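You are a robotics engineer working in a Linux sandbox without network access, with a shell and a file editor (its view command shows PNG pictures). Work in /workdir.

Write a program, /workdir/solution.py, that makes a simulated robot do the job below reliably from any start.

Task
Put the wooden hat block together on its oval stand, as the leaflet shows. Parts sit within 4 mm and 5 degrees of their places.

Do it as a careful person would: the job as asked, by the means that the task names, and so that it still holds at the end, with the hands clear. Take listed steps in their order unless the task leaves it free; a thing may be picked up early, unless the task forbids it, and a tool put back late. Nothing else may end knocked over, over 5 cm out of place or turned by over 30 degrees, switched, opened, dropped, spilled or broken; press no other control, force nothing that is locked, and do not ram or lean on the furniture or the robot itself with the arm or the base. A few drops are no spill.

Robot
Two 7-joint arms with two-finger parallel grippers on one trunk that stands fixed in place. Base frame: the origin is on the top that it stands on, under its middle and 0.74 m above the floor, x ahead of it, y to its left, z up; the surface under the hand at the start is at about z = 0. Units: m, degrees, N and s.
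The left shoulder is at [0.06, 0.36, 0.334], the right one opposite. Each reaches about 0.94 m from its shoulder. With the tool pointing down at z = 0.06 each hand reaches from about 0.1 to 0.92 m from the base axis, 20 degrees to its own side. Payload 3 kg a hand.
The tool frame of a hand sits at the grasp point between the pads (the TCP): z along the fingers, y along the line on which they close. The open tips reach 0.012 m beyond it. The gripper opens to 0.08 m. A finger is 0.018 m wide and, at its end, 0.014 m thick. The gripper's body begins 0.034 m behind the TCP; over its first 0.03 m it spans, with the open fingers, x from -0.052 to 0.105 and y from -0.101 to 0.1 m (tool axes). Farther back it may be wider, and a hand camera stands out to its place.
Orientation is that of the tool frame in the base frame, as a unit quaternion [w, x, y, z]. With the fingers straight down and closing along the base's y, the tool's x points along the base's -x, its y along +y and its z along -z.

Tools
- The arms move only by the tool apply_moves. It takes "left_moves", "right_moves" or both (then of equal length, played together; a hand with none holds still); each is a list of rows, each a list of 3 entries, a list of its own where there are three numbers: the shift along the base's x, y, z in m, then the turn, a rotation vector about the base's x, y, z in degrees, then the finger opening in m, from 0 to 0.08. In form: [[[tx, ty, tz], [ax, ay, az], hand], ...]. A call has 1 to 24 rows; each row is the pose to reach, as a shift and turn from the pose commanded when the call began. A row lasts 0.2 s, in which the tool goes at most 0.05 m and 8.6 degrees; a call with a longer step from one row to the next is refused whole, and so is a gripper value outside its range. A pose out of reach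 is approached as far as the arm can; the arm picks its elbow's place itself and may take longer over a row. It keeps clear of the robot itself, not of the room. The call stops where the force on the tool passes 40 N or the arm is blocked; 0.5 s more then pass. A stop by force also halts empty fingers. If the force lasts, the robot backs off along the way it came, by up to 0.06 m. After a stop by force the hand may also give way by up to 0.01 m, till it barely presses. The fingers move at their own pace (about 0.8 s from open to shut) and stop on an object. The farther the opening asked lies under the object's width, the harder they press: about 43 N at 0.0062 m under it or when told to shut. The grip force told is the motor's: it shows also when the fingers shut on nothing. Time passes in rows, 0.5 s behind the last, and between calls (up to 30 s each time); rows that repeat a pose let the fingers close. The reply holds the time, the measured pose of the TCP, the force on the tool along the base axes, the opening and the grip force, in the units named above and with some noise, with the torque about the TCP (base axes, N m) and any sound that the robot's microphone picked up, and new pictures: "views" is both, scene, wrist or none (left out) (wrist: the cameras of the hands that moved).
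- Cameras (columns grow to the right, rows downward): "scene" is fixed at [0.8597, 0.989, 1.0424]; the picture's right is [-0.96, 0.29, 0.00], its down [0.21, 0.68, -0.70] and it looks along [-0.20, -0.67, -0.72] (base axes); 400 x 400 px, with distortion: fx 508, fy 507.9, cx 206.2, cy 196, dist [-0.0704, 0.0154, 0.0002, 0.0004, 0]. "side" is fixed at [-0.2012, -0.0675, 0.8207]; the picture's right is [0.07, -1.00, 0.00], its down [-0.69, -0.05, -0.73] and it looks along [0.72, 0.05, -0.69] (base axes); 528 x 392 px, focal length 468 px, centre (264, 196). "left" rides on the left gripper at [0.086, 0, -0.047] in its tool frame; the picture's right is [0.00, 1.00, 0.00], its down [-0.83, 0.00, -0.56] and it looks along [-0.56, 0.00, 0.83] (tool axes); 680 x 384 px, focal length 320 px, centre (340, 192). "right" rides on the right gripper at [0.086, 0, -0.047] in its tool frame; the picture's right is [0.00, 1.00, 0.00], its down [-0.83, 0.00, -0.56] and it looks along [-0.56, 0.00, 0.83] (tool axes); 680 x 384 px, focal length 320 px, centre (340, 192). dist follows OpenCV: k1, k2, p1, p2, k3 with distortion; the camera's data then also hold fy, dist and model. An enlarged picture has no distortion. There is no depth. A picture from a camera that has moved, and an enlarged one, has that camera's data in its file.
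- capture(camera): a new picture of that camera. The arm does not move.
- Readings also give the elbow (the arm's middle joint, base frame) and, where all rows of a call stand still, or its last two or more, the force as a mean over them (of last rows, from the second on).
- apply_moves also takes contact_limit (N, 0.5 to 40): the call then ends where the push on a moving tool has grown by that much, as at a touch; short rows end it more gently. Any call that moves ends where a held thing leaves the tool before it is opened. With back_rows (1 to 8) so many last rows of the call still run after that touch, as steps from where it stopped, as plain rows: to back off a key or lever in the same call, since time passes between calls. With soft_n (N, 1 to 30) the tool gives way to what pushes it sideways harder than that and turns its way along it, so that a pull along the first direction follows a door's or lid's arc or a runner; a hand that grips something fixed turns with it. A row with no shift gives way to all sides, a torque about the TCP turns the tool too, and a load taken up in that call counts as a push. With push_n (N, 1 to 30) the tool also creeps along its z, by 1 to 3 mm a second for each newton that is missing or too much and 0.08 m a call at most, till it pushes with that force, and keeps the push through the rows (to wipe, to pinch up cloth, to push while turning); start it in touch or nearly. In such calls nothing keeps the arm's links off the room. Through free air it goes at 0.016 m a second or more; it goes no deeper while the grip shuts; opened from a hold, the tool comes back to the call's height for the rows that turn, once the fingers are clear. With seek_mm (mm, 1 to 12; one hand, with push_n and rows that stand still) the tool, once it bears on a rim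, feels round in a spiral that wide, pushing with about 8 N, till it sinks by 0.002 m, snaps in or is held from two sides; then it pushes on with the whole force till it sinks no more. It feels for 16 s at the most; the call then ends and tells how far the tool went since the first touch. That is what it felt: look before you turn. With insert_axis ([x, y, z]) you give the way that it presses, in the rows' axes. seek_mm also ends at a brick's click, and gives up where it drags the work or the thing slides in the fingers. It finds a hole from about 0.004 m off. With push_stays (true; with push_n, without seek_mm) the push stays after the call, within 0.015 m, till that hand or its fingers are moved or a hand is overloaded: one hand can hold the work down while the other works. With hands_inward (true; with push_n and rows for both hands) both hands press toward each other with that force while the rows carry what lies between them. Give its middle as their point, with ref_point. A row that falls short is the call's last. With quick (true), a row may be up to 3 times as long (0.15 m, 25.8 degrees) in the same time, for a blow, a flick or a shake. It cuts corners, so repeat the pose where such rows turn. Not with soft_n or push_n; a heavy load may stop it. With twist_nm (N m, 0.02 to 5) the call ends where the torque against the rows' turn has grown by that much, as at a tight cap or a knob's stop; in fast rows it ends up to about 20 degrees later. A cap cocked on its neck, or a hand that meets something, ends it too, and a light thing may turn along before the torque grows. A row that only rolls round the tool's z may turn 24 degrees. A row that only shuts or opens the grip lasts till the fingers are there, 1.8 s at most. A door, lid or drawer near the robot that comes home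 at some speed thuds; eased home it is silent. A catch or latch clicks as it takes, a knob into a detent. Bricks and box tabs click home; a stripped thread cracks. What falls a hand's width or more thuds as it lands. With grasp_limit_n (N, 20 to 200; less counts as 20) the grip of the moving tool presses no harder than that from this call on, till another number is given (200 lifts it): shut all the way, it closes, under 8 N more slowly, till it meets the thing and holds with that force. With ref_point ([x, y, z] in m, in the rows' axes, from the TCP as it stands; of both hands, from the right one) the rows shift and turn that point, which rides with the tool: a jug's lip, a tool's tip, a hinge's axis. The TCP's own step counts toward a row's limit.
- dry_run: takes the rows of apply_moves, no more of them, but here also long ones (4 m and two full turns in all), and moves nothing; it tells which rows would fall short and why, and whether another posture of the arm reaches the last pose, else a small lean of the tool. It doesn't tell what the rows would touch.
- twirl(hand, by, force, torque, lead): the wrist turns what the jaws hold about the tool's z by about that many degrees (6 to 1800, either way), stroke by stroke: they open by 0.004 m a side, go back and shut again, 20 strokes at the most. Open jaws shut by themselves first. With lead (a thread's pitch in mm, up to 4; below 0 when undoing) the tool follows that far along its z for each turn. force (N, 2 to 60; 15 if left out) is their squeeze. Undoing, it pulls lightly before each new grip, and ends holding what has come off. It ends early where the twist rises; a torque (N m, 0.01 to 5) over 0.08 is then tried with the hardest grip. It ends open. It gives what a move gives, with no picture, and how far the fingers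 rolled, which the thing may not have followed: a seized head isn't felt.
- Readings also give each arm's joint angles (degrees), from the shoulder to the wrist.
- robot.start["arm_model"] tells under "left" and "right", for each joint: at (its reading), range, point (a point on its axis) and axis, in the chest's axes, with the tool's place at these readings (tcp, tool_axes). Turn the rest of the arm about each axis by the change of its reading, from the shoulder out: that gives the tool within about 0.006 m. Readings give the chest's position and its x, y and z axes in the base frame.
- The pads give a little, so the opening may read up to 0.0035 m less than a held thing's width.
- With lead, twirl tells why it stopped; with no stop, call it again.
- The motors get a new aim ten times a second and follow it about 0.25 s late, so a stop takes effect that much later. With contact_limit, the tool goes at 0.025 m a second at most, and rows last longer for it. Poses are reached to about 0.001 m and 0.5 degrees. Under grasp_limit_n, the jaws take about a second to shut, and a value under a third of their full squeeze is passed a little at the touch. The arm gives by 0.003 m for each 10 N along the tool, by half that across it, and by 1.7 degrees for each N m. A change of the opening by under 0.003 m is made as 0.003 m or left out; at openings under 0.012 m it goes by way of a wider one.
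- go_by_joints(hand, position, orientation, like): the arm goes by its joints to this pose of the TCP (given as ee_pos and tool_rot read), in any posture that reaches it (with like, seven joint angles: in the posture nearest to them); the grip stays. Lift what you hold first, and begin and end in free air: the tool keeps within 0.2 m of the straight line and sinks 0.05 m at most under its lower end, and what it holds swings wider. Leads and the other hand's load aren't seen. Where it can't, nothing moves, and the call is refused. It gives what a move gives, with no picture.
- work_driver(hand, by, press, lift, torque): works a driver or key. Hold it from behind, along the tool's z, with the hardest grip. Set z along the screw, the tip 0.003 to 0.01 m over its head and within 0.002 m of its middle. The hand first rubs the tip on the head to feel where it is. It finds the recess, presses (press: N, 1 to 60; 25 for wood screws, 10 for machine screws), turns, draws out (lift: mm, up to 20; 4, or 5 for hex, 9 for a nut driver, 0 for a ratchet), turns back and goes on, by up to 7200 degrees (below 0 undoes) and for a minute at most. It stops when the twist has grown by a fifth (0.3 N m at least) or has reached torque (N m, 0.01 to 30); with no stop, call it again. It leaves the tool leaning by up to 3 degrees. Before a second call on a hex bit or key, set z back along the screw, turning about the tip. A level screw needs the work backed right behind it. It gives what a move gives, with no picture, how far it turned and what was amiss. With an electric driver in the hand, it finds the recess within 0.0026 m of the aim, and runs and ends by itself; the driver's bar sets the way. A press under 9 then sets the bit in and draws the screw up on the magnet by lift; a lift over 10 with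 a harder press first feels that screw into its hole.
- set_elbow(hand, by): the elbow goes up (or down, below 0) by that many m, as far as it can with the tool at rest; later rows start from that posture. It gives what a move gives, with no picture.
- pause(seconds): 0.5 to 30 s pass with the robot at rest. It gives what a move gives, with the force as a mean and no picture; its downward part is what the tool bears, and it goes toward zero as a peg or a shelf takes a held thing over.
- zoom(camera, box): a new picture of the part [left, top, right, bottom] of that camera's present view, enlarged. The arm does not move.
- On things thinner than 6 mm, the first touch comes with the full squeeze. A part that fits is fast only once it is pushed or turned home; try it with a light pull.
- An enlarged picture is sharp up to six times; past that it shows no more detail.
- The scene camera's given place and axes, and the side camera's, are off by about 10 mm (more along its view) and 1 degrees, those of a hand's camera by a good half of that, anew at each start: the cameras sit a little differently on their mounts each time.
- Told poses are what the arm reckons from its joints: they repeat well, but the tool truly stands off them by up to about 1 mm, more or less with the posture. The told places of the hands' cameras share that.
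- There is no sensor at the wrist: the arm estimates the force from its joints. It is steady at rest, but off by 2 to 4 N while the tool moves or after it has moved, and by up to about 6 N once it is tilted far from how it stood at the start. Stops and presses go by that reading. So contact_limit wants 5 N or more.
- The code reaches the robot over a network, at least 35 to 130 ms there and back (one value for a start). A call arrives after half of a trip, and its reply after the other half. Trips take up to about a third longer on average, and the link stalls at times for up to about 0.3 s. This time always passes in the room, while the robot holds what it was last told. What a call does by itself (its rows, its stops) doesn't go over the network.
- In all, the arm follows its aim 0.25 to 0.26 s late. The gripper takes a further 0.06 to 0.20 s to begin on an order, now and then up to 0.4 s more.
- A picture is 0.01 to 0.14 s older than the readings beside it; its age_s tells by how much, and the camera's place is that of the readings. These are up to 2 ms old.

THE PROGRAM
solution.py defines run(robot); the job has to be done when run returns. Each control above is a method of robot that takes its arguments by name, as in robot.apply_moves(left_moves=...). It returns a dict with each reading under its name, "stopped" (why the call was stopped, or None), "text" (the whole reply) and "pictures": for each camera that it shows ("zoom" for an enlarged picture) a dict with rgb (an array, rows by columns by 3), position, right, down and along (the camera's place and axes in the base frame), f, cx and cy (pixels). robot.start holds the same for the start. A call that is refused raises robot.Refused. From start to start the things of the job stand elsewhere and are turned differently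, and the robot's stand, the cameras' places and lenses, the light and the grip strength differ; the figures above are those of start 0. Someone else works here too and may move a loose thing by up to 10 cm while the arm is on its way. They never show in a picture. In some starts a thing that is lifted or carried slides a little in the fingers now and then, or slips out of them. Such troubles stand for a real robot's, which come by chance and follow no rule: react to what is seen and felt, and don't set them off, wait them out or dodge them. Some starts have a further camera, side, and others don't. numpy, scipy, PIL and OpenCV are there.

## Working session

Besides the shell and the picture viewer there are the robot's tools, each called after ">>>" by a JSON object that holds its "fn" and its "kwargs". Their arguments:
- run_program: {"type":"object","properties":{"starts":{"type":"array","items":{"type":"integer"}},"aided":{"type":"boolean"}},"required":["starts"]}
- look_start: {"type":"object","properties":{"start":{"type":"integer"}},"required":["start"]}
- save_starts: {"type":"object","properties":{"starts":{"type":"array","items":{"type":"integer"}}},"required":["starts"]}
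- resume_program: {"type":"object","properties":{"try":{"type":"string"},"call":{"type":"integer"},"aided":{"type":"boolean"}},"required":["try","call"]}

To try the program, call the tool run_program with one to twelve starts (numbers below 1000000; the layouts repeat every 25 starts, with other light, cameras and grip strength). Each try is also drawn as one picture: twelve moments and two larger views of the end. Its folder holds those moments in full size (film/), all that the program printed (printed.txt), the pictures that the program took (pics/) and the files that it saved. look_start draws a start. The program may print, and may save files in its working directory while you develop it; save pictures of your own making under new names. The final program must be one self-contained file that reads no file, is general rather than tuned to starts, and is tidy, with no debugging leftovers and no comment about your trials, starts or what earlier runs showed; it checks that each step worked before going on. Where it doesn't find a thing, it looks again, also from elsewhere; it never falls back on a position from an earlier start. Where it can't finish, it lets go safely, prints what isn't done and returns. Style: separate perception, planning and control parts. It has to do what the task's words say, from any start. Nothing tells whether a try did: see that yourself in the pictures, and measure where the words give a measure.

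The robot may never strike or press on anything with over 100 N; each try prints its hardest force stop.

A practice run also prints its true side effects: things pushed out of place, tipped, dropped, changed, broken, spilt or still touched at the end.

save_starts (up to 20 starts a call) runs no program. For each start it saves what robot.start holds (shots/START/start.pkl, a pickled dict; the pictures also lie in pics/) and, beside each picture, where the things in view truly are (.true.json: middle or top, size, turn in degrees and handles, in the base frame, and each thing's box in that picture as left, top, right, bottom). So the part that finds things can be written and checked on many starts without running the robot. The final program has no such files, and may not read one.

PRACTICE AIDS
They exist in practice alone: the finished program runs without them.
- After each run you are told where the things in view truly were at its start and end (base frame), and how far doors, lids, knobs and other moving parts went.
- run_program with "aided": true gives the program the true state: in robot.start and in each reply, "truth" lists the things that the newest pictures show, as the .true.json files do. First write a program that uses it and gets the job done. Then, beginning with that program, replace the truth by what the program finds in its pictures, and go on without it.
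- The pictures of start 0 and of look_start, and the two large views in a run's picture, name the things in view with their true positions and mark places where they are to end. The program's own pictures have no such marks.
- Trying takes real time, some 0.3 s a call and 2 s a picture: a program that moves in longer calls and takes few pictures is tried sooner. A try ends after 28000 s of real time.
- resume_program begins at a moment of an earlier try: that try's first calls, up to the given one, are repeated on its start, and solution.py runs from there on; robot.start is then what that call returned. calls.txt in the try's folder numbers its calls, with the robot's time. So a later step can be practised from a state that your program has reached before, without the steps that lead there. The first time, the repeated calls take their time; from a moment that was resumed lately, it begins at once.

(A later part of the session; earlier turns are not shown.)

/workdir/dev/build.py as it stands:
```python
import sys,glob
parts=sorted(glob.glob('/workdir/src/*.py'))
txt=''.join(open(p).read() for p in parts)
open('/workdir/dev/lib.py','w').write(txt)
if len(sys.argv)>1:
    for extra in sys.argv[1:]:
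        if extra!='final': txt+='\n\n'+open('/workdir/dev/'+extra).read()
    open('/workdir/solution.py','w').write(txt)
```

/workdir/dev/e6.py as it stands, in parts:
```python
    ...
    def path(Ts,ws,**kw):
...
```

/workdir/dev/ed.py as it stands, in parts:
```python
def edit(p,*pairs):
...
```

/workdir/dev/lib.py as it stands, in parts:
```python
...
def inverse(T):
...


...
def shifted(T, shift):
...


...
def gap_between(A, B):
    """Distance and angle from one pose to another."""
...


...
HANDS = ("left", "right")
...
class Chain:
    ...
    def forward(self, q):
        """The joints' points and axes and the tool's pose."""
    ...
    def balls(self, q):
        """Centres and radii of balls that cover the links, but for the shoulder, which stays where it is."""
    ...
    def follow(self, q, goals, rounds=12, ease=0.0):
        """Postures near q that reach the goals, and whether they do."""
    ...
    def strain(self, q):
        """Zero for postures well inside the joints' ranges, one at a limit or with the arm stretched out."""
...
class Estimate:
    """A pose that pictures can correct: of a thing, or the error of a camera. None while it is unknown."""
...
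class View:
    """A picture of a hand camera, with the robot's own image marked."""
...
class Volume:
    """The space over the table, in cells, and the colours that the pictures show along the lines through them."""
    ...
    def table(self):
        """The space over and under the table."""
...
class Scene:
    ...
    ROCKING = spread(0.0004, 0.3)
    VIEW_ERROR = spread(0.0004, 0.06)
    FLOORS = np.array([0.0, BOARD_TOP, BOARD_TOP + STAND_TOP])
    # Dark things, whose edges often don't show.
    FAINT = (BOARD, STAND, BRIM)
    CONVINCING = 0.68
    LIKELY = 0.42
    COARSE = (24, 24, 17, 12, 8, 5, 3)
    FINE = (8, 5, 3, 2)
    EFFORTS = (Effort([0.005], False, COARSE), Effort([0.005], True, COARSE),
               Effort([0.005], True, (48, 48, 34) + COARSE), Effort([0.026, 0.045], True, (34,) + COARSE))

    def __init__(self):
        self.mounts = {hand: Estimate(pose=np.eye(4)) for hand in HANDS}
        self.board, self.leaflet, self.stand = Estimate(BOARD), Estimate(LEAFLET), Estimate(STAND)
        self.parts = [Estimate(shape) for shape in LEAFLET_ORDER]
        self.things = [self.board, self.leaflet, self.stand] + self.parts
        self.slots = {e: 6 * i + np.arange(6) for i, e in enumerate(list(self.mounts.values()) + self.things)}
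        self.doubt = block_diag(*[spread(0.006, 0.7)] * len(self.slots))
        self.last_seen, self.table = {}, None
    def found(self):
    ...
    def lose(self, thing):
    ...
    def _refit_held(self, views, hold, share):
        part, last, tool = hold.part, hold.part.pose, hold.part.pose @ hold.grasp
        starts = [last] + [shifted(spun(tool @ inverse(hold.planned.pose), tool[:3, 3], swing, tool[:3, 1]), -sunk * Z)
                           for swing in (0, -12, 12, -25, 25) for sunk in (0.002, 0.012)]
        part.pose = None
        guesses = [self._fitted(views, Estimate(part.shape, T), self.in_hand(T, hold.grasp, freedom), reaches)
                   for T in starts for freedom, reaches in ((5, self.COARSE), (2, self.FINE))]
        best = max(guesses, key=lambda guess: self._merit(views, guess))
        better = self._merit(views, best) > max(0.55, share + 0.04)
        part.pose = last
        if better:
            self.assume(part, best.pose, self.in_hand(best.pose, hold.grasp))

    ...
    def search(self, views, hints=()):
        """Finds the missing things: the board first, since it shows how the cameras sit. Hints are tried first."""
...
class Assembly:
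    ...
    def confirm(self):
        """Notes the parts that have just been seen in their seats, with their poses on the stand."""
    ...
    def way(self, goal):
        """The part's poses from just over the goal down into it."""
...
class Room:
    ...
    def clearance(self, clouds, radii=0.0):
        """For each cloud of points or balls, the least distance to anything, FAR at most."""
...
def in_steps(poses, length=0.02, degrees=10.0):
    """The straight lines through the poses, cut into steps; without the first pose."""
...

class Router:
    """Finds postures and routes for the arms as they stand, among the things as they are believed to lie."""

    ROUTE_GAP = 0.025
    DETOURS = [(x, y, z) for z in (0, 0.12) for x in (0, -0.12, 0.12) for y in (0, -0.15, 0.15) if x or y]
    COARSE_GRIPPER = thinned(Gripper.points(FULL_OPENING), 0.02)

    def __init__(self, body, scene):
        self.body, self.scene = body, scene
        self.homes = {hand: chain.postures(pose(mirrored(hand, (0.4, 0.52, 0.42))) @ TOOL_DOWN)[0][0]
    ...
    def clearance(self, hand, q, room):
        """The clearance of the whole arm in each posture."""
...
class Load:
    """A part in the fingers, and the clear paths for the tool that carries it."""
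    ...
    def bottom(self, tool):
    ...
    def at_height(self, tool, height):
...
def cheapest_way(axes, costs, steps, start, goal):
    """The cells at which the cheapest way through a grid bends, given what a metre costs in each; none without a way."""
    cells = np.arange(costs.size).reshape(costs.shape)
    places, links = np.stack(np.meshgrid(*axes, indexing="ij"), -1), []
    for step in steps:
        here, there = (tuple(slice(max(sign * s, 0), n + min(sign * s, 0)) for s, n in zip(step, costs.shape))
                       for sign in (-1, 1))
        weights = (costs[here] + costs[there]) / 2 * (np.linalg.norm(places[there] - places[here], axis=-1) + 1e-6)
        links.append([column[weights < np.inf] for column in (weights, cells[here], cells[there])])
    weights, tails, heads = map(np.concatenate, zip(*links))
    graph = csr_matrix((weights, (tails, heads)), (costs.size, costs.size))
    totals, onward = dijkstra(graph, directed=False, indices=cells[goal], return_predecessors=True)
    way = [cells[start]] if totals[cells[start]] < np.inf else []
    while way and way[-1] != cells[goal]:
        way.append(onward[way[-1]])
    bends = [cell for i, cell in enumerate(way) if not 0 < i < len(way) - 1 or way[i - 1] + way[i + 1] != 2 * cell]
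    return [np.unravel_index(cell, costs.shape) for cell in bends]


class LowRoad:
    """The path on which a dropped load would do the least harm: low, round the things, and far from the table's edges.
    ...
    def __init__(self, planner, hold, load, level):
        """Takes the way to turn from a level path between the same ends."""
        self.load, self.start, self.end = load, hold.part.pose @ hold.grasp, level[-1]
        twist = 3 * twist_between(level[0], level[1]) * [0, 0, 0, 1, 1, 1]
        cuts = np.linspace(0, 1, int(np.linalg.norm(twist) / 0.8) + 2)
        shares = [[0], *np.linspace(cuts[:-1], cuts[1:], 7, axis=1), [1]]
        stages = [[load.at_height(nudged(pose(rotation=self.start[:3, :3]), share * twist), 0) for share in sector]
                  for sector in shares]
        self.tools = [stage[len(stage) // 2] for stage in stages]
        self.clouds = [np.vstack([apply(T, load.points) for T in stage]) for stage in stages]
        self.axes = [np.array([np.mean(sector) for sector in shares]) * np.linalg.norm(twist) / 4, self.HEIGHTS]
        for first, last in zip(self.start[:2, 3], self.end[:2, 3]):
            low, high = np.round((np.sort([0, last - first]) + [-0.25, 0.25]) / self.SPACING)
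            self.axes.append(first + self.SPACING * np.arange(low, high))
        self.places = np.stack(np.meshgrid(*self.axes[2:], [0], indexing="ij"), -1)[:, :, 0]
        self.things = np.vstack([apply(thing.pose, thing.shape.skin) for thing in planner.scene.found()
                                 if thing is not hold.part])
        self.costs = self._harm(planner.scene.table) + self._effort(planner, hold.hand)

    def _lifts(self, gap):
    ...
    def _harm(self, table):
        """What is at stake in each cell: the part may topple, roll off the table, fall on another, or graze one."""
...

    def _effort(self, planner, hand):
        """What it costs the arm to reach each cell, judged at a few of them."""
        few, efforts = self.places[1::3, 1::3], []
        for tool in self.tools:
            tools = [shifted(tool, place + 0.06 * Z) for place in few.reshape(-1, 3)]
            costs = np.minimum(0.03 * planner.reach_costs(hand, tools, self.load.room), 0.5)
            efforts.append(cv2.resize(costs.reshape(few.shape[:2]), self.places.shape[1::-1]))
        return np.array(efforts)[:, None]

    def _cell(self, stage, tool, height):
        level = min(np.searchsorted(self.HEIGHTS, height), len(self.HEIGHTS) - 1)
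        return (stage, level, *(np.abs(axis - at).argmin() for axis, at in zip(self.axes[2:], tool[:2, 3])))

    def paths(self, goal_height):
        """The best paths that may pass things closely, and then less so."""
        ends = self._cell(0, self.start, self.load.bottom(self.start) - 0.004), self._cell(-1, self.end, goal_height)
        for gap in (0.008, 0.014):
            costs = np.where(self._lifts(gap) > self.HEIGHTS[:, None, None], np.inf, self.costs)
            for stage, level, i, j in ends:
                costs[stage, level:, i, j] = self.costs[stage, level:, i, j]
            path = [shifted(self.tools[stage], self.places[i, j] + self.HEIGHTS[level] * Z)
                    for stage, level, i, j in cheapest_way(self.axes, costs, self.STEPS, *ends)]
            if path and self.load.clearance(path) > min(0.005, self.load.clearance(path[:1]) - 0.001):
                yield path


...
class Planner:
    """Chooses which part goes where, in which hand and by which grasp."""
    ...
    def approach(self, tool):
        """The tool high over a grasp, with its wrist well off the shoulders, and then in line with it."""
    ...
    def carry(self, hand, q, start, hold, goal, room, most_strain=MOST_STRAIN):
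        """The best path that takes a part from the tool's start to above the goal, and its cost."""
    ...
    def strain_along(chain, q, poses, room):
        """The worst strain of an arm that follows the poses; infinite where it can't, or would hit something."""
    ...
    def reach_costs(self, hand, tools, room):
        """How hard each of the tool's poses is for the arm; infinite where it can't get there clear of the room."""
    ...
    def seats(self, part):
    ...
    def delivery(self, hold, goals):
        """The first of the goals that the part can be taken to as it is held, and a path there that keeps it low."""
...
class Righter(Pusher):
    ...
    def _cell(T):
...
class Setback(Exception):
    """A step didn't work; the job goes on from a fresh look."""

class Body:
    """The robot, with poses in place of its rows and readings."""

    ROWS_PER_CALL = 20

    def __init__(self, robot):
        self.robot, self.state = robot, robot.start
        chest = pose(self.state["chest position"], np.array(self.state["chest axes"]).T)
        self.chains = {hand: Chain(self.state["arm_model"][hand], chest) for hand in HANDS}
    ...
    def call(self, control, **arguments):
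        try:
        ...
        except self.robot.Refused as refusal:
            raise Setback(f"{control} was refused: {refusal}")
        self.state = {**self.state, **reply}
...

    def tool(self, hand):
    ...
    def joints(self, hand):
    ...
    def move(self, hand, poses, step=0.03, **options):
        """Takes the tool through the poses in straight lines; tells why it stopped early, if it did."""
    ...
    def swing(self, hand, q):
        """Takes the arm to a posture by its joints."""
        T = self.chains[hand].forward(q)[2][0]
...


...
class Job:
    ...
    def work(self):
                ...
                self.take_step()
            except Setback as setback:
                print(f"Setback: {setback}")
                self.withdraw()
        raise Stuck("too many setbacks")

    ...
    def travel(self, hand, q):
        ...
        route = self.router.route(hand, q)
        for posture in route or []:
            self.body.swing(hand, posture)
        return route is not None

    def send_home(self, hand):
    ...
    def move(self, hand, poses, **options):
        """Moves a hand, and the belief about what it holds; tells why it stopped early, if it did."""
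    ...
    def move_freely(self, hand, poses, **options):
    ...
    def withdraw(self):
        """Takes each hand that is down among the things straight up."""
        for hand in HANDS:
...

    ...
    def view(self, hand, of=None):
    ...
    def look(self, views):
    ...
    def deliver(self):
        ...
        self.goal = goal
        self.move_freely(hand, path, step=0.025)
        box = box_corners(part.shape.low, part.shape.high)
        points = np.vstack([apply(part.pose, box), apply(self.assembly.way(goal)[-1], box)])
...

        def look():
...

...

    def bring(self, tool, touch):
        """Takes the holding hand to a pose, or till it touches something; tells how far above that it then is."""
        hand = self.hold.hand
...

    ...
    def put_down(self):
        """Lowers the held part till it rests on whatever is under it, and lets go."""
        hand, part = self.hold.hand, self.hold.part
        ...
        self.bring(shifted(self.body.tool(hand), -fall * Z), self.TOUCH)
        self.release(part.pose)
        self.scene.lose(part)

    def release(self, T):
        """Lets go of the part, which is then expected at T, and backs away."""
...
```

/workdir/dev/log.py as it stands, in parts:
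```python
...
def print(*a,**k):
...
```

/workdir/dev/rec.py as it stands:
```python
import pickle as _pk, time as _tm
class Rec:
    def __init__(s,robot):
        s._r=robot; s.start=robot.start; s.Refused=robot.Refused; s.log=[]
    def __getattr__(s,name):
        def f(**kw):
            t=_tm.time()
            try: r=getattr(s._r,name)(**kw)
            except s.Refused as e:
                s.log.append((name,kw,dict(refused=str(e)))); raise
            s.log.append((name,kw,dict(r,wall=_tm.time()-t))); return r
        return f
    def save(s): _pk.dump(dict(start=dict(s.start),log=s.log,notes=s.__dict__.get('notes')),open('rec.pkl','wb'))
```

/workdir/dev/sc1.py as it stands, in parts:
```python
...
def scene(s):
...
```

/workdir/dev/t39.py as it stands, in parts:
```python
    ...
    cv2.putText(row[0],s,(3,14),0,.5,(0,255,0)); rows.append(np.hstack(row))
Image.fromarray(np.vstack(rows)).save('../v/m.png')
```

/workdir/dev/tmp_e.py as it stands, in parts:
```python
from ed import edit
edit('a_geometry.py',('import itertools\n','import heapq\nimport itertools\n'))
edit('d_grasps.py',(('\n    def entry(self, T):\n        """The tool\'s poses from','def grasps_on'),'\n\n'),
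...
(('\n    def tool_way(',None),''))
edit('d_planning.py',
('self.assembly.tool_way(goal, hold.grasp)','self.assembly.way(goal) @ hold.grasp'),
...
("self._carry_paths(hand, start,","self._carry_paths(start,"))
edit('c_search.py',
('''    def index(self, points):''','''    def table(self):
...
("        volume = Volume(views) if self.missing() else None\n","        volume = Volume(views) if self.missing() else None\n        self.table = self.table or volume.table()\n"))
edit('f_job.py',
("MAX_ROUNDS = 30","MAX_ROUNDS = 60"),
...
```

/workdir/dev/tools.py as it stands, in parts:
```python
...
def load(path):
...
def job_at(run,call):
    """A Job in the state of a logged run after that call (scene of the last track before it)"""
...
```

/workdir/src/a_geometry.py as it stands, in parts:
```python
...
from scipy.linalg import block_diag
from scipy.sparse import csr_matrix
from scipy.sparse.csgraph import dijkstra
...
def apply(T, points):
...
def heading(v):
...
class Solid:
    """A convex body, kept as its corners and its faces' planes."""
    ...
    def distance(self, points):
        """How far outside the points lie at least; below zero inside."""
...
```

```bash
cd /workdir/dev; export OMP_NUM_THREADS=1 OPENBLAS_NUM_THREADS=1
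cat > t44.py <<'E'
# replay deliveries with the new low road against what the robot did
from tools import *
import sys,re,os
def table_of(run):
    f=f'/tmp/sv/table_{run}.pk'
    if os.path.exists(f): return Solid(pickle.load(open(f,'rb')))
    D,shots=load(f'../runs/{run}/rec.pkl'); c,n,poses,mounts,errs=D['notes'][0]
    M={h:Estimate(pose=m) for h,m in zip(HANDS,mounts)}
    t=Volume([View(x['pic'],M[x['cam']],x['clouds']) for x in shots if x['call']<c][:8]).table(); pickle.dump(t.corners,open(f,'wb')); return t
def cases(run):
    L=open(f'../runs/{run}/log.txt').read().split('\n'); goal=None
    for i,l in enumerate(L):
        if l.startswith('PLAN') and 'seat' in l: goal=('seat True' in l,eval(re.search(r'seat \w+ (\[.*?\])',l).group(1)))
        m=re.match(r'#(\d+) t\d+ . 2r d\[0.0, 0.0, 12.0\]|#(\d+) t\d+ . 3r d\[-?0.0, -?0.0, 12.0\]',l)
        if m and goal and goal[0] and ' o0 ' in l: yield int(m.group(1) or m.group(2))+1,np.array(goal[1])
def risk(job,load,path):
    P=in_steps([job.body.tool(job.hold.hand),*path],0.025,6.25); h=np.array([load.bottom(T) for T in P])
    ins=np.maximum(-job.scene.table.distance(np.array([T[:3,3]*[1,1,0] for T in P])),0)
    return len(P),h.max(),(h>0.09).sum(),np.exp(-.5*(ins/(0.015+0.55*h))**2).sum(),P,h
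if __name__=='__main__':
  for run in sys.argv[1:]:
    tb=table_of(run)
    for call,g in cases(run):
        job=job_at(run,call); job.scene.table=tb
        if not job.hold: continue
        job.assembly.confirm()
        hold=job.hold; seats=job.planner.seats(hold.part)
        if not seats: continue
        goal=min(seats,key=lambda s:np.linalg.norm(job.assembly.way(s)[-1][:3,3]-g))
        t=time.time(); gl,path=job.planner.delivery(hold,[goal]); t=time.time()-t
        if gl is None: print(run,call,'NONE'); continue
        room=job.router.room(hold.hand,(hold.part,)); ld=Load(hold,room)
        level=job.planner.carry(hold.hand,job.body.joints(hold.hand),job.body.tool(hold.hand),hold,goal,room,np.inf)[1]
        fb=len(path)==4 and np.allclose(path,level)
        a,b=risk(job,ld,level),risk(job,ld,path)
        print(run[-2:],call,hold.part.shape.name[:2],f'{t:.1f}s','FALLBACK' if fb else f'{len(path)}b',f'level n{a[0]} h{a[1]*100:.0f} hi{a[2]} r{a[3]:.1f} | low n{b[0]} h{b[1]*100:.0f} hi{b[2]} r{b[3]:.1f} clr{ld.clearance(path[1:] or path)*1e3:.0f}',flush=True)
E
python build.py; python t44.py 050_start84 050_start67 050_start66 2>&1 | tail -40
```

```text
84 28 br 0.4s 7b level n9 h8 hi0 r0.0 | low n12 h8 hi0 r0.0 clr16
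84 53 br 0.4s 12b level n27 h8 hi0 r0.0 | low n39 h8 hi0 r0.0 clr18
84 79 lo 0.3s 5b level n19 h11 hi16 r0.3 | low n22 h8 hi0 r0.0 clr18
84 104 lo 0.2s 8b level n15 h9 hi13 r0.1 | low n18 h8 hi0 r0.0 clr16
84 129 sh 0.3s 13b level n15 h15 hi12 r7.8 | low n26 h15 hi8 r1.1 clr15
84 176 sh 0.2s 11b level n17 h15 hi15 r5.4 | low n22 h15 hi8 r0.5 clr16
67 28 br 0.4s 12b level n18 h8 hi0 r0.0 | low n34 h8 hi0 r0.0 clr16
67 48 br 0.5s 10b level n21 h8 hi0 r2.3 | low n40 h8 hi0 r1.1 clr20
67 74 br 0.4s 13b level n18 h8 hi0 r0.0 | low n38 h8 hi0 r0.0 clr19
67 100 lo 0.4s 8b level n18 h8 hi0 r0.0 | low n30 h8 hi0 r0.0 clr19
67 125 lo 0.4s 11b level n20 h14 hi18 r1.9 | low n32 h8 hi0 r0.0 clr18
67 150 sh 0.4s 20b level n17 h15 hi15 r6.6 | low n46 h15 hi8 r0.5 clr11
67 175 sh 0.4s 14b level n20 h15 hi18 r9.5 | low n42 h15 hi11 r2.0 clr18
66 28 br 0.2s 6b level n9 h8 hi0 r0.0 | low n11 h8 hi0 r0.0 clr17
66 53 br 0.6s 9b level n33 h8 hi0 r0.3 | low n57 h8 hi0 r0.0 clr18
66 81 lo 0.6s FALLBACK level n18 h8 hi0 r0.0 | low n18 h8 hi0 r0.0 clr21
66 114 lo 0.6s 21b level n36 h15 hi33 r6.9 | low n73 h8 hi0 r0.2 clr15
66 140 sh 0.3s 12b level n20 h15 hi18 r4.9 | low n33 h15 hi8 r0.7 clr15
66 165 sh 0.3s 18b level n20 h15 hi18 r11.1 | low n41 h15 hi9 r0.9 clr18
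66 220 sh 0.3s 11b level n21 h15 hi18 r4.3 | low n38 h15 hi8 r0.6 clr14
```

```bash
cd /workdir/dev; export OMP_NUM_THREADS=1 OPENBLAS_NUM_THREADS=1
cat > t45.py <<'E'
from t44 import *
ims=[]
for rc in sys.argv[1:]:
    run,call=rc.split(':'); call=int(call); g=dict((c,g) for c,g in cases(run))[call]
    job=job_at(run,call); job.scene.table=table_of(run); job.assembly.confirm(); hold=job.hold
    goal=min(job.planner.seats(hold.part),key=lambda s:np.linalg.norm(job.assembly.way(s)[-1][:3,3]-g))
    gl,path=job.planner.delivery(hold,[goal]); ld=Load(hold,job.router.room(hold.hand,(hold.part,)))
    n,_,_,_,P,h=risk(job,ld,path)
    im=np.full((400,560,3),255,np.uint8); px=lambda p:np.int32(np.c_[280-400*np.atleast_2d(p)[:,1],380-400*np.atleast_2d(p)[:,0]])
    cv2.polylines(im,[cv2.convexHull(px(job.scene.table.corners))],True,(0,0,0),1)
    for t in job.scene.found():
        for s in t.shape.solids: cv2.polylines(im,[cv2.convexHull(px(apply(t.pose,s.corners)))],True,(150,110,60),1)
    for T,hh in zip(P,h):
        c=int(np.clip((hh-0.03)/0.12,0,1)*255); q=px(T[:3,3])[0]; cv2.circle(im,(int(q[0]),int(q[1])),2,(c,0,255-c),-1)
        r=px(T[:3,3]+0.02*T[:3,0])[0]; cv2.line(im,(int(q[0]),int(q[1])),(int(r[0]),int(r[1])),(0,160,0),1)
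    cv2.putText(im,rc,(5,15),0,.45,(0,0,0)); ims.append(im)
while len(ims)%2: ims.append(0*ims[0])
from PIL import Image
Image.fromarray(np.vstack([np.hstack(ims[i:i+2]) for i in range(0,len(ims),2)])).save('../v/m.png')
E
python t45.py 050_start84:129 050_start67:150 050_start67:175 050_start66:165 050_start66:114 050_start66:53
```

```text
(no output)
```

View /workdir/v/m.png

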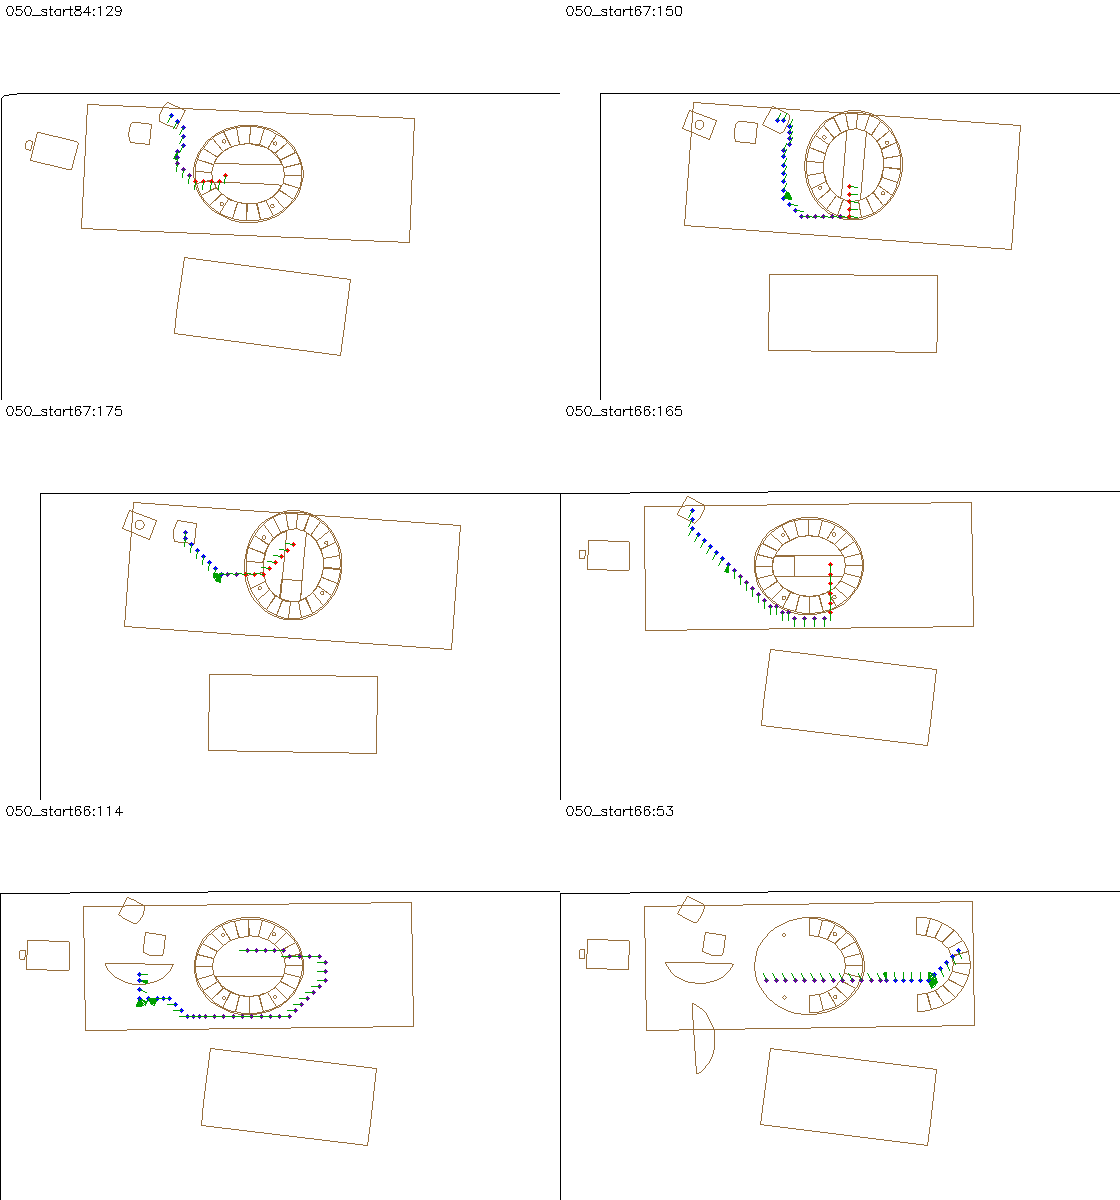

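```bash
cd /workdir/dev; export OMP_NUM_THREADS=1 OPENBLAS_NUM_THREADS=1
python - <<'E'
from ed import edit
edit('d_planning.py',
('''    """The cells at which the cheapest way through a grid bends, given what a metre costs in each; none without a way."""''',
 '''    """The cells at which the cheapest way through a grid bends, if there is one, given a metre's cost in each."""'''),
('''class Router:
''','''def in_legs(poses, most_steps=15):
    """The steps through the poses, in legs that are short and that end wherever a climb does."""
    steps, leg = in_steps(poses, 0.025, 6), [poses[0]]
    for T, onward in zip(steps, steps[1:] + [None]):
        leg.append(T)
        if onward is None or len(leg) > most_steps or T[2, 3] - leg[0][2, 3] > 0.04 and onward[2, 3] - T[2, 3] < 0.005:
            yield leg[1:]
            leg = [T]


class Router:
'''))
edit('e_control.py',
('''class Body:
''','''class Refusal(Setback):
    """The robot didn't take on a call, and nothing has moved."""


class Body:
'''),
('raise Setback(f"{control} was refused','raise Refusal(f"{control} was refused'),
(('''        """Takes the arm to a posture by its joints."""''',None),
'''        """Takes the arm to a posture by its joints; tells whether the robot took that on."""
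        T = self.chains[hand].forward(q)[2][0]
        x, y, z, w = Rotation.from_matrix(T[:3, :3]).as_quat()
        try:
            stopped = self.call("go_by_joints", hand=hand, position=T[:3, 3].tolist(), orientation=[w, x, y, z],
                                like=q.tolist())["stopped"]
        except Refusal:
            return False
        if stopped or gap_between(self.tool(hand), T)[0] > 0.02:
            raise Setback(f"the {hand} arm didn't arrive: {stopped}")
        return True
'''))
edit('f_job.py',
('''        for posture in route or []:
            self.body.swing(hand, posture)
        return route is not None
''','''        return route is not None and all(self.body.swing(hand, posture) for posture in route)
'''),
(('''        """Takes each hand that is down among the things straight up."""''','''            except Setback as setback:
                print(f"Setback: {setback}")

    # Looking'''),
'''        """Takes each hand that is down among the things straight up; a held part only a little."""
        for hand in HANDS:
            tool, holds = self.body.tool(hand), self.hold and self.hold.hand == hand
            try:
                if tool[2, 3] < Planner.HOVER_HEIGHT:
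                    self.move(hand, [shifted(tool, 0.02 * Z)] if holds else self.planner.approach(tool)[::-1])
'''),
('''        self.move_freely(hand, path, step=0.025)
''','''        self.carry(path)
'''),
('''    def bring(self, tool, touch):
''','''    def carry(self, path):
        """Follows the path, and looks between its legs whether the part still sits in the fingers as it did."""
        hold, seat_in_hand = self.hold, inverse(self.hold.grasp)
        *legs, last = in_legs([self.body.tool(hold.hand), *path])
        for leg in legs:
            self.move_freely(hold.hand, leg)
            self.look([self.view(hold.hand)])
            distance, angle = gap_between(seat_in_hand, inverse(hold.grasp))
            if distance > 0.008 or angle > 8:
                raise Setback(f"the {hold.part.shape.name} slid in the fingers")
        self.move_freely(hold.hand, last)

    def bring(self, tool, touch):
'''),
(('''        """Lowers the held part till it rests on whatever is under it, and lets go."""''','''        self.release(part.pose)
        self.scene.lose(part)'''),
'''        """Lowers the held part till it rests on whatever is under it, and lets go. A touch in free air is doubted."""
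        hand, part = self.hold.hand, self.hold.part
        load = Load(self.hold, self.router.room(hand, (part,)))
        for _ in range(3):
            self.bring(load.at_height(self.body.tool(hand), -0.01), self.TOUCH)
            if load.clearance([self.body.tool(hand)]) < 0.01:
                break
'''))
edit('c_search.py',
('''                           for swing in (0, -12, 12, -25, 25) for sunk in (0.002, 0.012)]''',
 '''                           for swing, sunk in self.SLIDES]'''),
('''    FINE = (8, 5, 3, 2)
''','''    FINE = (8, 5, 3, 2)
    # How far a held part may have swung and sunk between the pads.
    SLIDES = [*itertools.product((0, -12, 12, -25, 25), (0.002, 0.012)), (0, 0.024), (0, 0.036)]
'''))
E
python build.py; awk 'length>120' lib.py; ./lc.sh 050_start66 170 215 150
```

```text
  track 2v st 154 73% 0.7 0.2|br 96 80% 0.5 0.0|br 347 85% 0.5 0.2|lo 175 86% 1.0 0.1|lo 182 60% 0.5 0.1|*sh 172 69% 39.0 22.3|sh LOST|
PRINT Setback: the short crown piece is no longer where it was
#186 l 1r d[0.0,0.0,20.0] o0 →[537.9,19.7,262.1] F[0.1,1.6,-2.5] w48.4  
WITHDRAWN
  track 4v st 307 77% 0.6 0.5|br 82 87% 1.2 0.0|br 477 82% 0.6 0.0|lo 53 81% 0.8 0.1|lo 126 63% 0.6 0.0|*sh 75 71% 1.6 1.9|
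search 4v missing []
#197 l 20r d[13.5,-116.2,-2.5] o0 →[551.2,-96.7,259.1] F[-1.2,2.2,-1.7] w48.4  
#198 l 20r d[14.2,-122.3,-2.6] o0 →[565.4,-218.3,257.6] F[-0.4,0.6,-2.3] w48.4  
#199 l 6r d[4.3,-36.7,-0.8] o0 →[569.3,-255.0,256.1] F[0.0,1.6,-1.2] w48.4  
  track 2v st 113 82% 0.5 0.1|br 32 90% 0.3 0.1|br 139 77% 0.3 0.1|lo 58 79% 0.7 0.0|lo 40 86% 0.4 0.1|*sh 206 95% 1.6 0.5|ke 46 80% 0.9 0.6|
#203 l 6r d[0.4,-0.1,-138.8] o0 cl12.0→[569.8,-255.6,117.0] F[-0.1,-1.1,0.0] w48.4  
  track 2v st 72 81% 0.1 0.1|br 29 89% 0.1 0.1|br 74 79% 0.1 0.1|lo 23 85% 0.1 0.0|lo 31 93% 0.1 0.0|*sh 183 93% 1.0 0.1|ke 45 84% 0.4 0.6|
#206 l 1r d[0.1,0.1,1.5] o0 cl12.0→[569.9,-255.8,119.1] F[1.3,-0.1,-1.3] w48.4  
#207 l 1r d[-0.0,0.3,-21.6] o0 cl9.0→[570.1,-255.7,105.2] F[0.5,0.3,1.2] w48.4 STOP
#208 l 3r d[0.0,0.0,0.0] o63 →[570.1,-255.7,105.2] F[0.7,0.2,0.6] w62.5  
#209 l 8r d[-13.3,19.0,104.8] o63 →[556.5,-236.0,210.0] F[0.2,-0.9,-1.2] w62.5  
  track 2v st 149 73% 0.5 0.0|br 33 91% 0.2 0.0|br 145 71% 0.1 0.1|lo 58 74% 0.1 0.0|lo 40 90% 0.1 0.0|sh 209 94% 1.5 0.0|ke 45 82% 0.3 0.3|
SEATED br 1.1 -0.8 -0.6|br -0.1 -0.3 -0.3|lo 0.7 0.2 -0.9|lo 0.1 0.8 -0.6|sh 0.0 -1.4 -0.7|
PLAN right sh at [0.577,-0.251,0.011] grasp [0.0,0.0,0.075] lean 0 seat True [0.535,0.012,0.027] q [12.0,6.0,-0.0,130.0,0.0,43.0,-78.0]
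  track 1v st 93 75% 0.3 0.0|br 130 91% 0.1 0.0|sh 119 97% 0.5 0.0|
#215 r 3r d[0.8,0.1,-63.4] o68 cl12.0→[577.6,-251.4,146.6] F[-1.1,0.5,1.8] w68.2  
  track 1v st 82 74% 0.2 0.0|br 72 88% 0.3 0.0|sh 181 93% 0.4 0.1|
#217 r 3r d[-0.3,0.5,-60.5] o68 cl12.0→[577.6,-250.7,85.6] F[-1.4,-0.1,1.4] w68.2  
#218 r 3r d[0.0,0.0,0.0] o0 →[577.4,-251.0,85.5] F[-1.1,0.4,1.1] w53.2  
#219 r 2r d[0.0,0.0,12.0] o0 →[577.7,-250.7,97.7] F[-1.0,-0.1,-1.2] w53.2  
  track 1v *sh 99 100% 2.2 1.0|
#221 r 20r d[-59.5,115.2,6.8] o0 →[518.3,-135.6,104.2] F[-0.4,-0.6,0.0] w53.2  
#222 r 16r d[17.3,158.0,118.5] o0 →[535.5,22.9,222.8] F[-1.1,-1.5,-0.7] w53.2  
  track 2v st 131 79% 0.9 0.2|br 297 81% 0.3 0.2|br 165 81% 0.4 0.1|lo 186 85% 0.5 0.2|lo 187 65% 0.5 0.2|*sh 152 90% 1.5 0.3|sh LOST|
PRINT Setback: the short crown piece is no longer where it was
#226 r 1r d[0.0,0.0,20.0] o0 →[535.5,22.4,243.1] F[-0.6,0.2,-1.2] w53.2  
WITHDRAWN
PRINT Setback: go_by_joints was refused: it found no way there; nothing moved
```

```bash
cd /workdir/dev; export OMP_NUM_THREADS=1 OPENBLAS_NUM_THREADS=1
(python t44.py 047_start{57,60,61,62,63,64} 050_start{65,68} > /tmp/a.txt 2>&1 &  python t44.py 046_start{50,51,52,53,54,55} 050_start{69,70,83} > /tmp/b.txt 2>&1; wait); cat /tmp/a.txt /tmp/b.txt | wc -l; cat /tmp/a.txt /tmp/b.txt | grep -v " [0-9]*b level"; cat /tmp/a.txt /tmp/b.txt | awk '/b level/{k=$3; n[k]++; a[k]+=substr($7,2); b[k]+=substr($13,2); c[k]+=substr($10,2); d[k]+=substr($16,2); cl=substr($17,4)+0; if(cl<10) print} END{for(k in n) print k,n[k],a[k]/n[k],b[k]/n[k],c[k]/n[k],d[k]/n[k]}'
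```

```text
81
65 156 sh 0.6s FALLBACK level n36 h15 hi33 r15.5 | low n36 h15 hi33 r15.5 clr18
Traceback (most recent call last):
  File "/workdir/dev/t44.py", line 22, in <module>
    tb=table_of(run)
  File "/workdir/dev/t44.py", line 7, in table_of
    D,shots=load(f'../runs/{run}/rec.pkl'); c,n,poses,mounts,errs=D['notes'][0]
            ~~~~^^^^^^^^^^^^^^^^^^^^^^^^^^
  File "/workdir/dev/tools.py", line 7, in load
    D=pickle.load(open(path,'rb'))
                  ~~~~^^^^^^^^^^^
FileNotFoundError: [Errno 2] No such file or directory: '../runs/046_start51/rec.pkl'
ke 10 25.8 48.7 10.19 0.46
br 20 18.35 26.9 0.205 0.01
sh 21 21.5238 38.6667 7.07619 0.519048
lo 19 21.4211 30.3158 1.46842 0.0842105
```

```bash
cd /workdir/dev; export OMP_NUM_THREADS=1 OPENBLAS_NUM_THREADS=1
ls ../runs/04[67]*/rec.pkl ../runs/039*/rec.pkl | cut -d/ -f3 | tr '\n' ' '
cat > t46.py <<'E'
from t44 import *
for rc in sys.argv[1:]:
    run,call=rc.split(':'); call=int(call); g=dict((c,g) for c,g in cases(run))[call]
    job=job_at(run,call); job.scene.table=table_of(run); job.assembly.confirm(); hold=job.hold; P=job.planner; hand=hold.hand
    goal=min(P.seats(hold.part),key=lambda s:np.linalg.norm(job.assembly.way(s)[-1][:3,3]-g))
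    room=job.router.room(hand,(hold.part,)); ld=Load(hold,room); q=job.body.joints(hand); start=job.body.tool(hand); way=job.assembly.way(goal)@hold.grasp
    c,level=P.carry(hand,q,start,hold,goal,room,np.inf); print(rc,hand,'level cost',c,start[:3,3],way[0][:3,3],gap_between(start,way[0]),q)
    for path in LowRoad(P,hold,ld,level).paths(ld.bottom(way[0])+0.005):
        print(' strain',P.strain_along(P.chains[hand],q,[start,*path,*way],room)); qq=q; o=[]
        for T in in_steps([start,*path,*way],0.06,20):
            (qq,),(r,)=P.chains[hand].follow(qq,T,rounds=4); o.append((T[:3,3].round(2).tolist(),round(heading(T[:3,0])),int(r),round(float(P.chains[hand].strain(qq)),2),int(room.clearance(*P.chains[hand].balls([qq]))[0]*1e3)))
        print([x for x in o if x[2]==0 or x[3]>.8 or x[4]<10])
E
python t46.py 050_start65:156 050_start66:81
```

```text
046_start47 046_start48 046_start49 046_start50 046_start52 046_start53 046_start54 046_start55 047_start49 047_start57 047_start59 047_start60 047_start61 047_start62 047_start63 047_start64 050_start65:156 right level cost 0.0 [0.412 0.245 0.098] [0.4   0.033 0.211] (np.float64(0.24077642067769844), np.float64(173.83448608758388)) [  58.2   43.1    1.9   90.2   -1.8   46.7 -156. ]
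 strain inf
[([0.35, 0.18, 0.1], -115, 1, 0.0, 0), ([0.34, 0.17, 0.1], -115, 1, 0.0, -6), ([0.34, 0.17, 0.1], -126, 1, 0.0, -12), ([0.34, 0.17, 0.1], -137, 1, 0.0, -18), ([0.34, 0.15, 0.1], -137, 1, 0.0, -18), ([0.34, 0.15, 0.13], -137, 1, 0.0, -4)]
 strain inf
[([0.35, 0.18, 0.1], -115, 1, 0.0, 0), ([0.34, 0.17, 0.1], -115, 1, 0.0, -6), ([0.34, 0.17, 0.1], -126, 1, 0.0, -12), ([0.34, 0.17, 0.1], -137, 1, 0.0, -18), ([0.34, 0.15, 0.1], -137, 1, 0.0, -18), ([0.34, 0.15, 0.13], -137, 1, 0.0, -4)]
050_start66:81 right level cost 0.0 [0.349 0.337 0.098] [0.494 0.075 0.143] (np.float64(0.3027208348170344), np.float64(92.76813788890115)) [  63.9   54.7    4.6   69.1   -1.5   57.5 -115.7]
 strain inf
[([0.35, 0.31, 0.11], -89, 1, 0.0, 7), ([0.35, 0.29, 0.11], -89, 1, 0.0, 8)]
 strain inf
[([0.35, 0.31, 0.11], -89, 1, 0.0, 7), ([0.35, 0.29, 0.11], -89, 1, 0.0, 8)]ls: cannot access '../runs/039*/rec.pkl': No such file or directory
```

```bash
cd /workdir/dev; export OMP_NUM_THREADS=1 OPENBLAS_NUM_THREADS=1
python - <<'E'
from ed import edit
edit('d_planning.py',
('''        self.costs = self._harm(planner.scene.table) + self._effort(planner, hold.hand)
''','''        self.harm = self._harm(planner.scene.table)
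        self.efforts = np.array([[self._effort(planner, hold.hand, shifted(tool, height * Z))
                                  for height in self.HEIGHTS[::4]] for tool in self.tools])
'''),
(('''    def _effort(self, planner, hand):''','''    def _cell('''),
'''    def _effort(self, planner, hand, tool):
        """What it costs the arm to bring the tool to each place, judged at a few of them."""
        few = self.places[1::3, 1::3]
        costs = planner.reach_costs(hand, [shifted(tool, place) for place in few.reshape(-1, 3)], self.load.room)
        return cv2.resize(np.minimum(0.03 * costs, 1).reshape(few.shape[:2]), self.places.shape[1::-1])

'''),
(('''        """The best paths that may pass things closely''','''            path = [shifted(self.tools'''),
'''        """The best path that may pass close to things and to the arm's limits, and then those that keep farther off."""
        ends = self._cell(0, self.start, self.load.bottom(self.start) - 0.004), self._cell(-1, self.end, goal_height)
        for gap, cells in ((0.008, 1), (0.014, 5), (0.014, 9)):
            efforts = maximum_filter(self.efforts, (1, 1, cells, cells))[:, np.arange(len(self.HEIGHTS)) // 4]
            blocked = self._lifts(gap) > self.HEIGHTS[:, None, None]
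            for stage, level, i, j in ends:
                blocked[stage, level:, i, j] = False
            costs = np.where(blocked, np.inf, self.harm + efforts)
'''))
edit('a_geometry.py',('from scipy.sparse import','from scipy.ndimage import maximum_filter\nfrom scipy.sparse import'))
E
python build.py; awk 'length>120' lib.py;  python t46.py 050_start65:156 050_start66:81
(python t44.py 047_start{57,60,61,62,63,64} 050_start{65,68,66,67} > /tmp/a.txt 2>&1 &  python t44.py 046_start{47,48,50,52,53,54,55} 050_start{69,70,83,84} > /tmp/b.txt 2>&1; wait); cat /tmp/a.txt /tmp/b.txt | wc -l; cat /tmp/a.txt /tmp/b.txt | grep -v " [0-9]*b level"; cat /tmp/a.txt /tmp/b.txt | awk '/b level/{k=$3; n[k]++; t[k]+=$4; a[k]+=substr($7,2); b[k]+=substr($13,2); c[k]+=substr($10,2); d[k]+=substr($16,2); cl=substr($17,4)+0; if(cl<10) print} END{for(k in n) print k,n[k],t[k]/n[k],a[k]/n[k],b[k]/n[k],c[k]/n[k],d[k]/n[k]}'
```

```text
050_start65:156 right level cost 0.0 [0.412 0.245 0.098] [0.4   0.033 0.211] (np.float64(0.24077642067769844), np.float64(173.83448608758388)) [  58.2   43.1    1.9   90.2   -1.8   46.7 -156. ]
 strain inf
[([0.35, 0.18, 0.1], -115, 1, 0.0, 0), ([0.34, 0.17, 0.1], -115, 1, 0.0, -6), ([0.34, 0.17, 0.1], -126, 1, 0.0, -12), ([0.34, 0.17, 0.1], -137, 1, 0.0, -18), ([0.34, 0.15, 0.1], -137, 1, 0.0, -18), ([0.34, 0.15, 0.13], -137, 1, 0.0, -4)]
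 strain inf
[([0.35, 0.18, 0.1], -115, 1, 0.0, 0), ([0.34, 0.17, 0.1], -115, 1, 0.0, -6), ([0.34, 0.17, 0.1], -126, 1, 0.0, -12), ([0.34, 0.17, 0.1], -137, 1, 0.0, -18), ([0.34, 0.15, 0.1], -137, 1, 0.0, -18), ([0.34, 0.15, 0.13], -137, 1, 0.0, -4)]
 strain inf
[([0.35, 0.18, 0.1], -115, 1, 0.0, 0), ([0.34, 0.17, 0.1], -115, 1, 0.0, -6), ([0.34, 0.17, 0.1], -126, 1, 0.0, -12), ([0.34, 0.17, 0.1], -137, 1, 0.0, -18), ([0.34, 0.15, 0.1], -137, 1, 0.0, -18), ([0.34, 0.15, 0.13], -137, 1, 0.0, -4)]
050_start66:81 right level cost 0.0 [0.349 0.337 0.098] [0.494 0.075 0.143] (np.float64(0.3027208348170344), np.float64(92.76813788890115)) [  63.9   54.7    4.6   69.1   -1.5   57.5 -115.7]
 strain 0.0
[]
 strain 0.0
[]
 strain 0.0
[]
158
65 156 sh 1.1s FALLBACK level n36 h15 hi33 r15.5 | low n36 h15 hi33 r15.5 clr18
ke 20 0.825 26.45 49.85 10.815 0.53
br 46 0.669565 18.6087 28.2609 0.234783 0.0326087
sh 48 0.664583 21.4375 39.0417 8.125 0.664583
lo 43 0.669767 21 31.5814 1.59302 0.102326
```

```bash
cd /workdir/dev; python build.py rec.py log.py; rm -rf src_051; cp -r ../src src_051; python -c "import ast;ast.parse(open('/workdir/solution.py').read())"; df -h /workdir | tail -1
```

```text
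/dev/vda        252G   11G   71G  14% /
```

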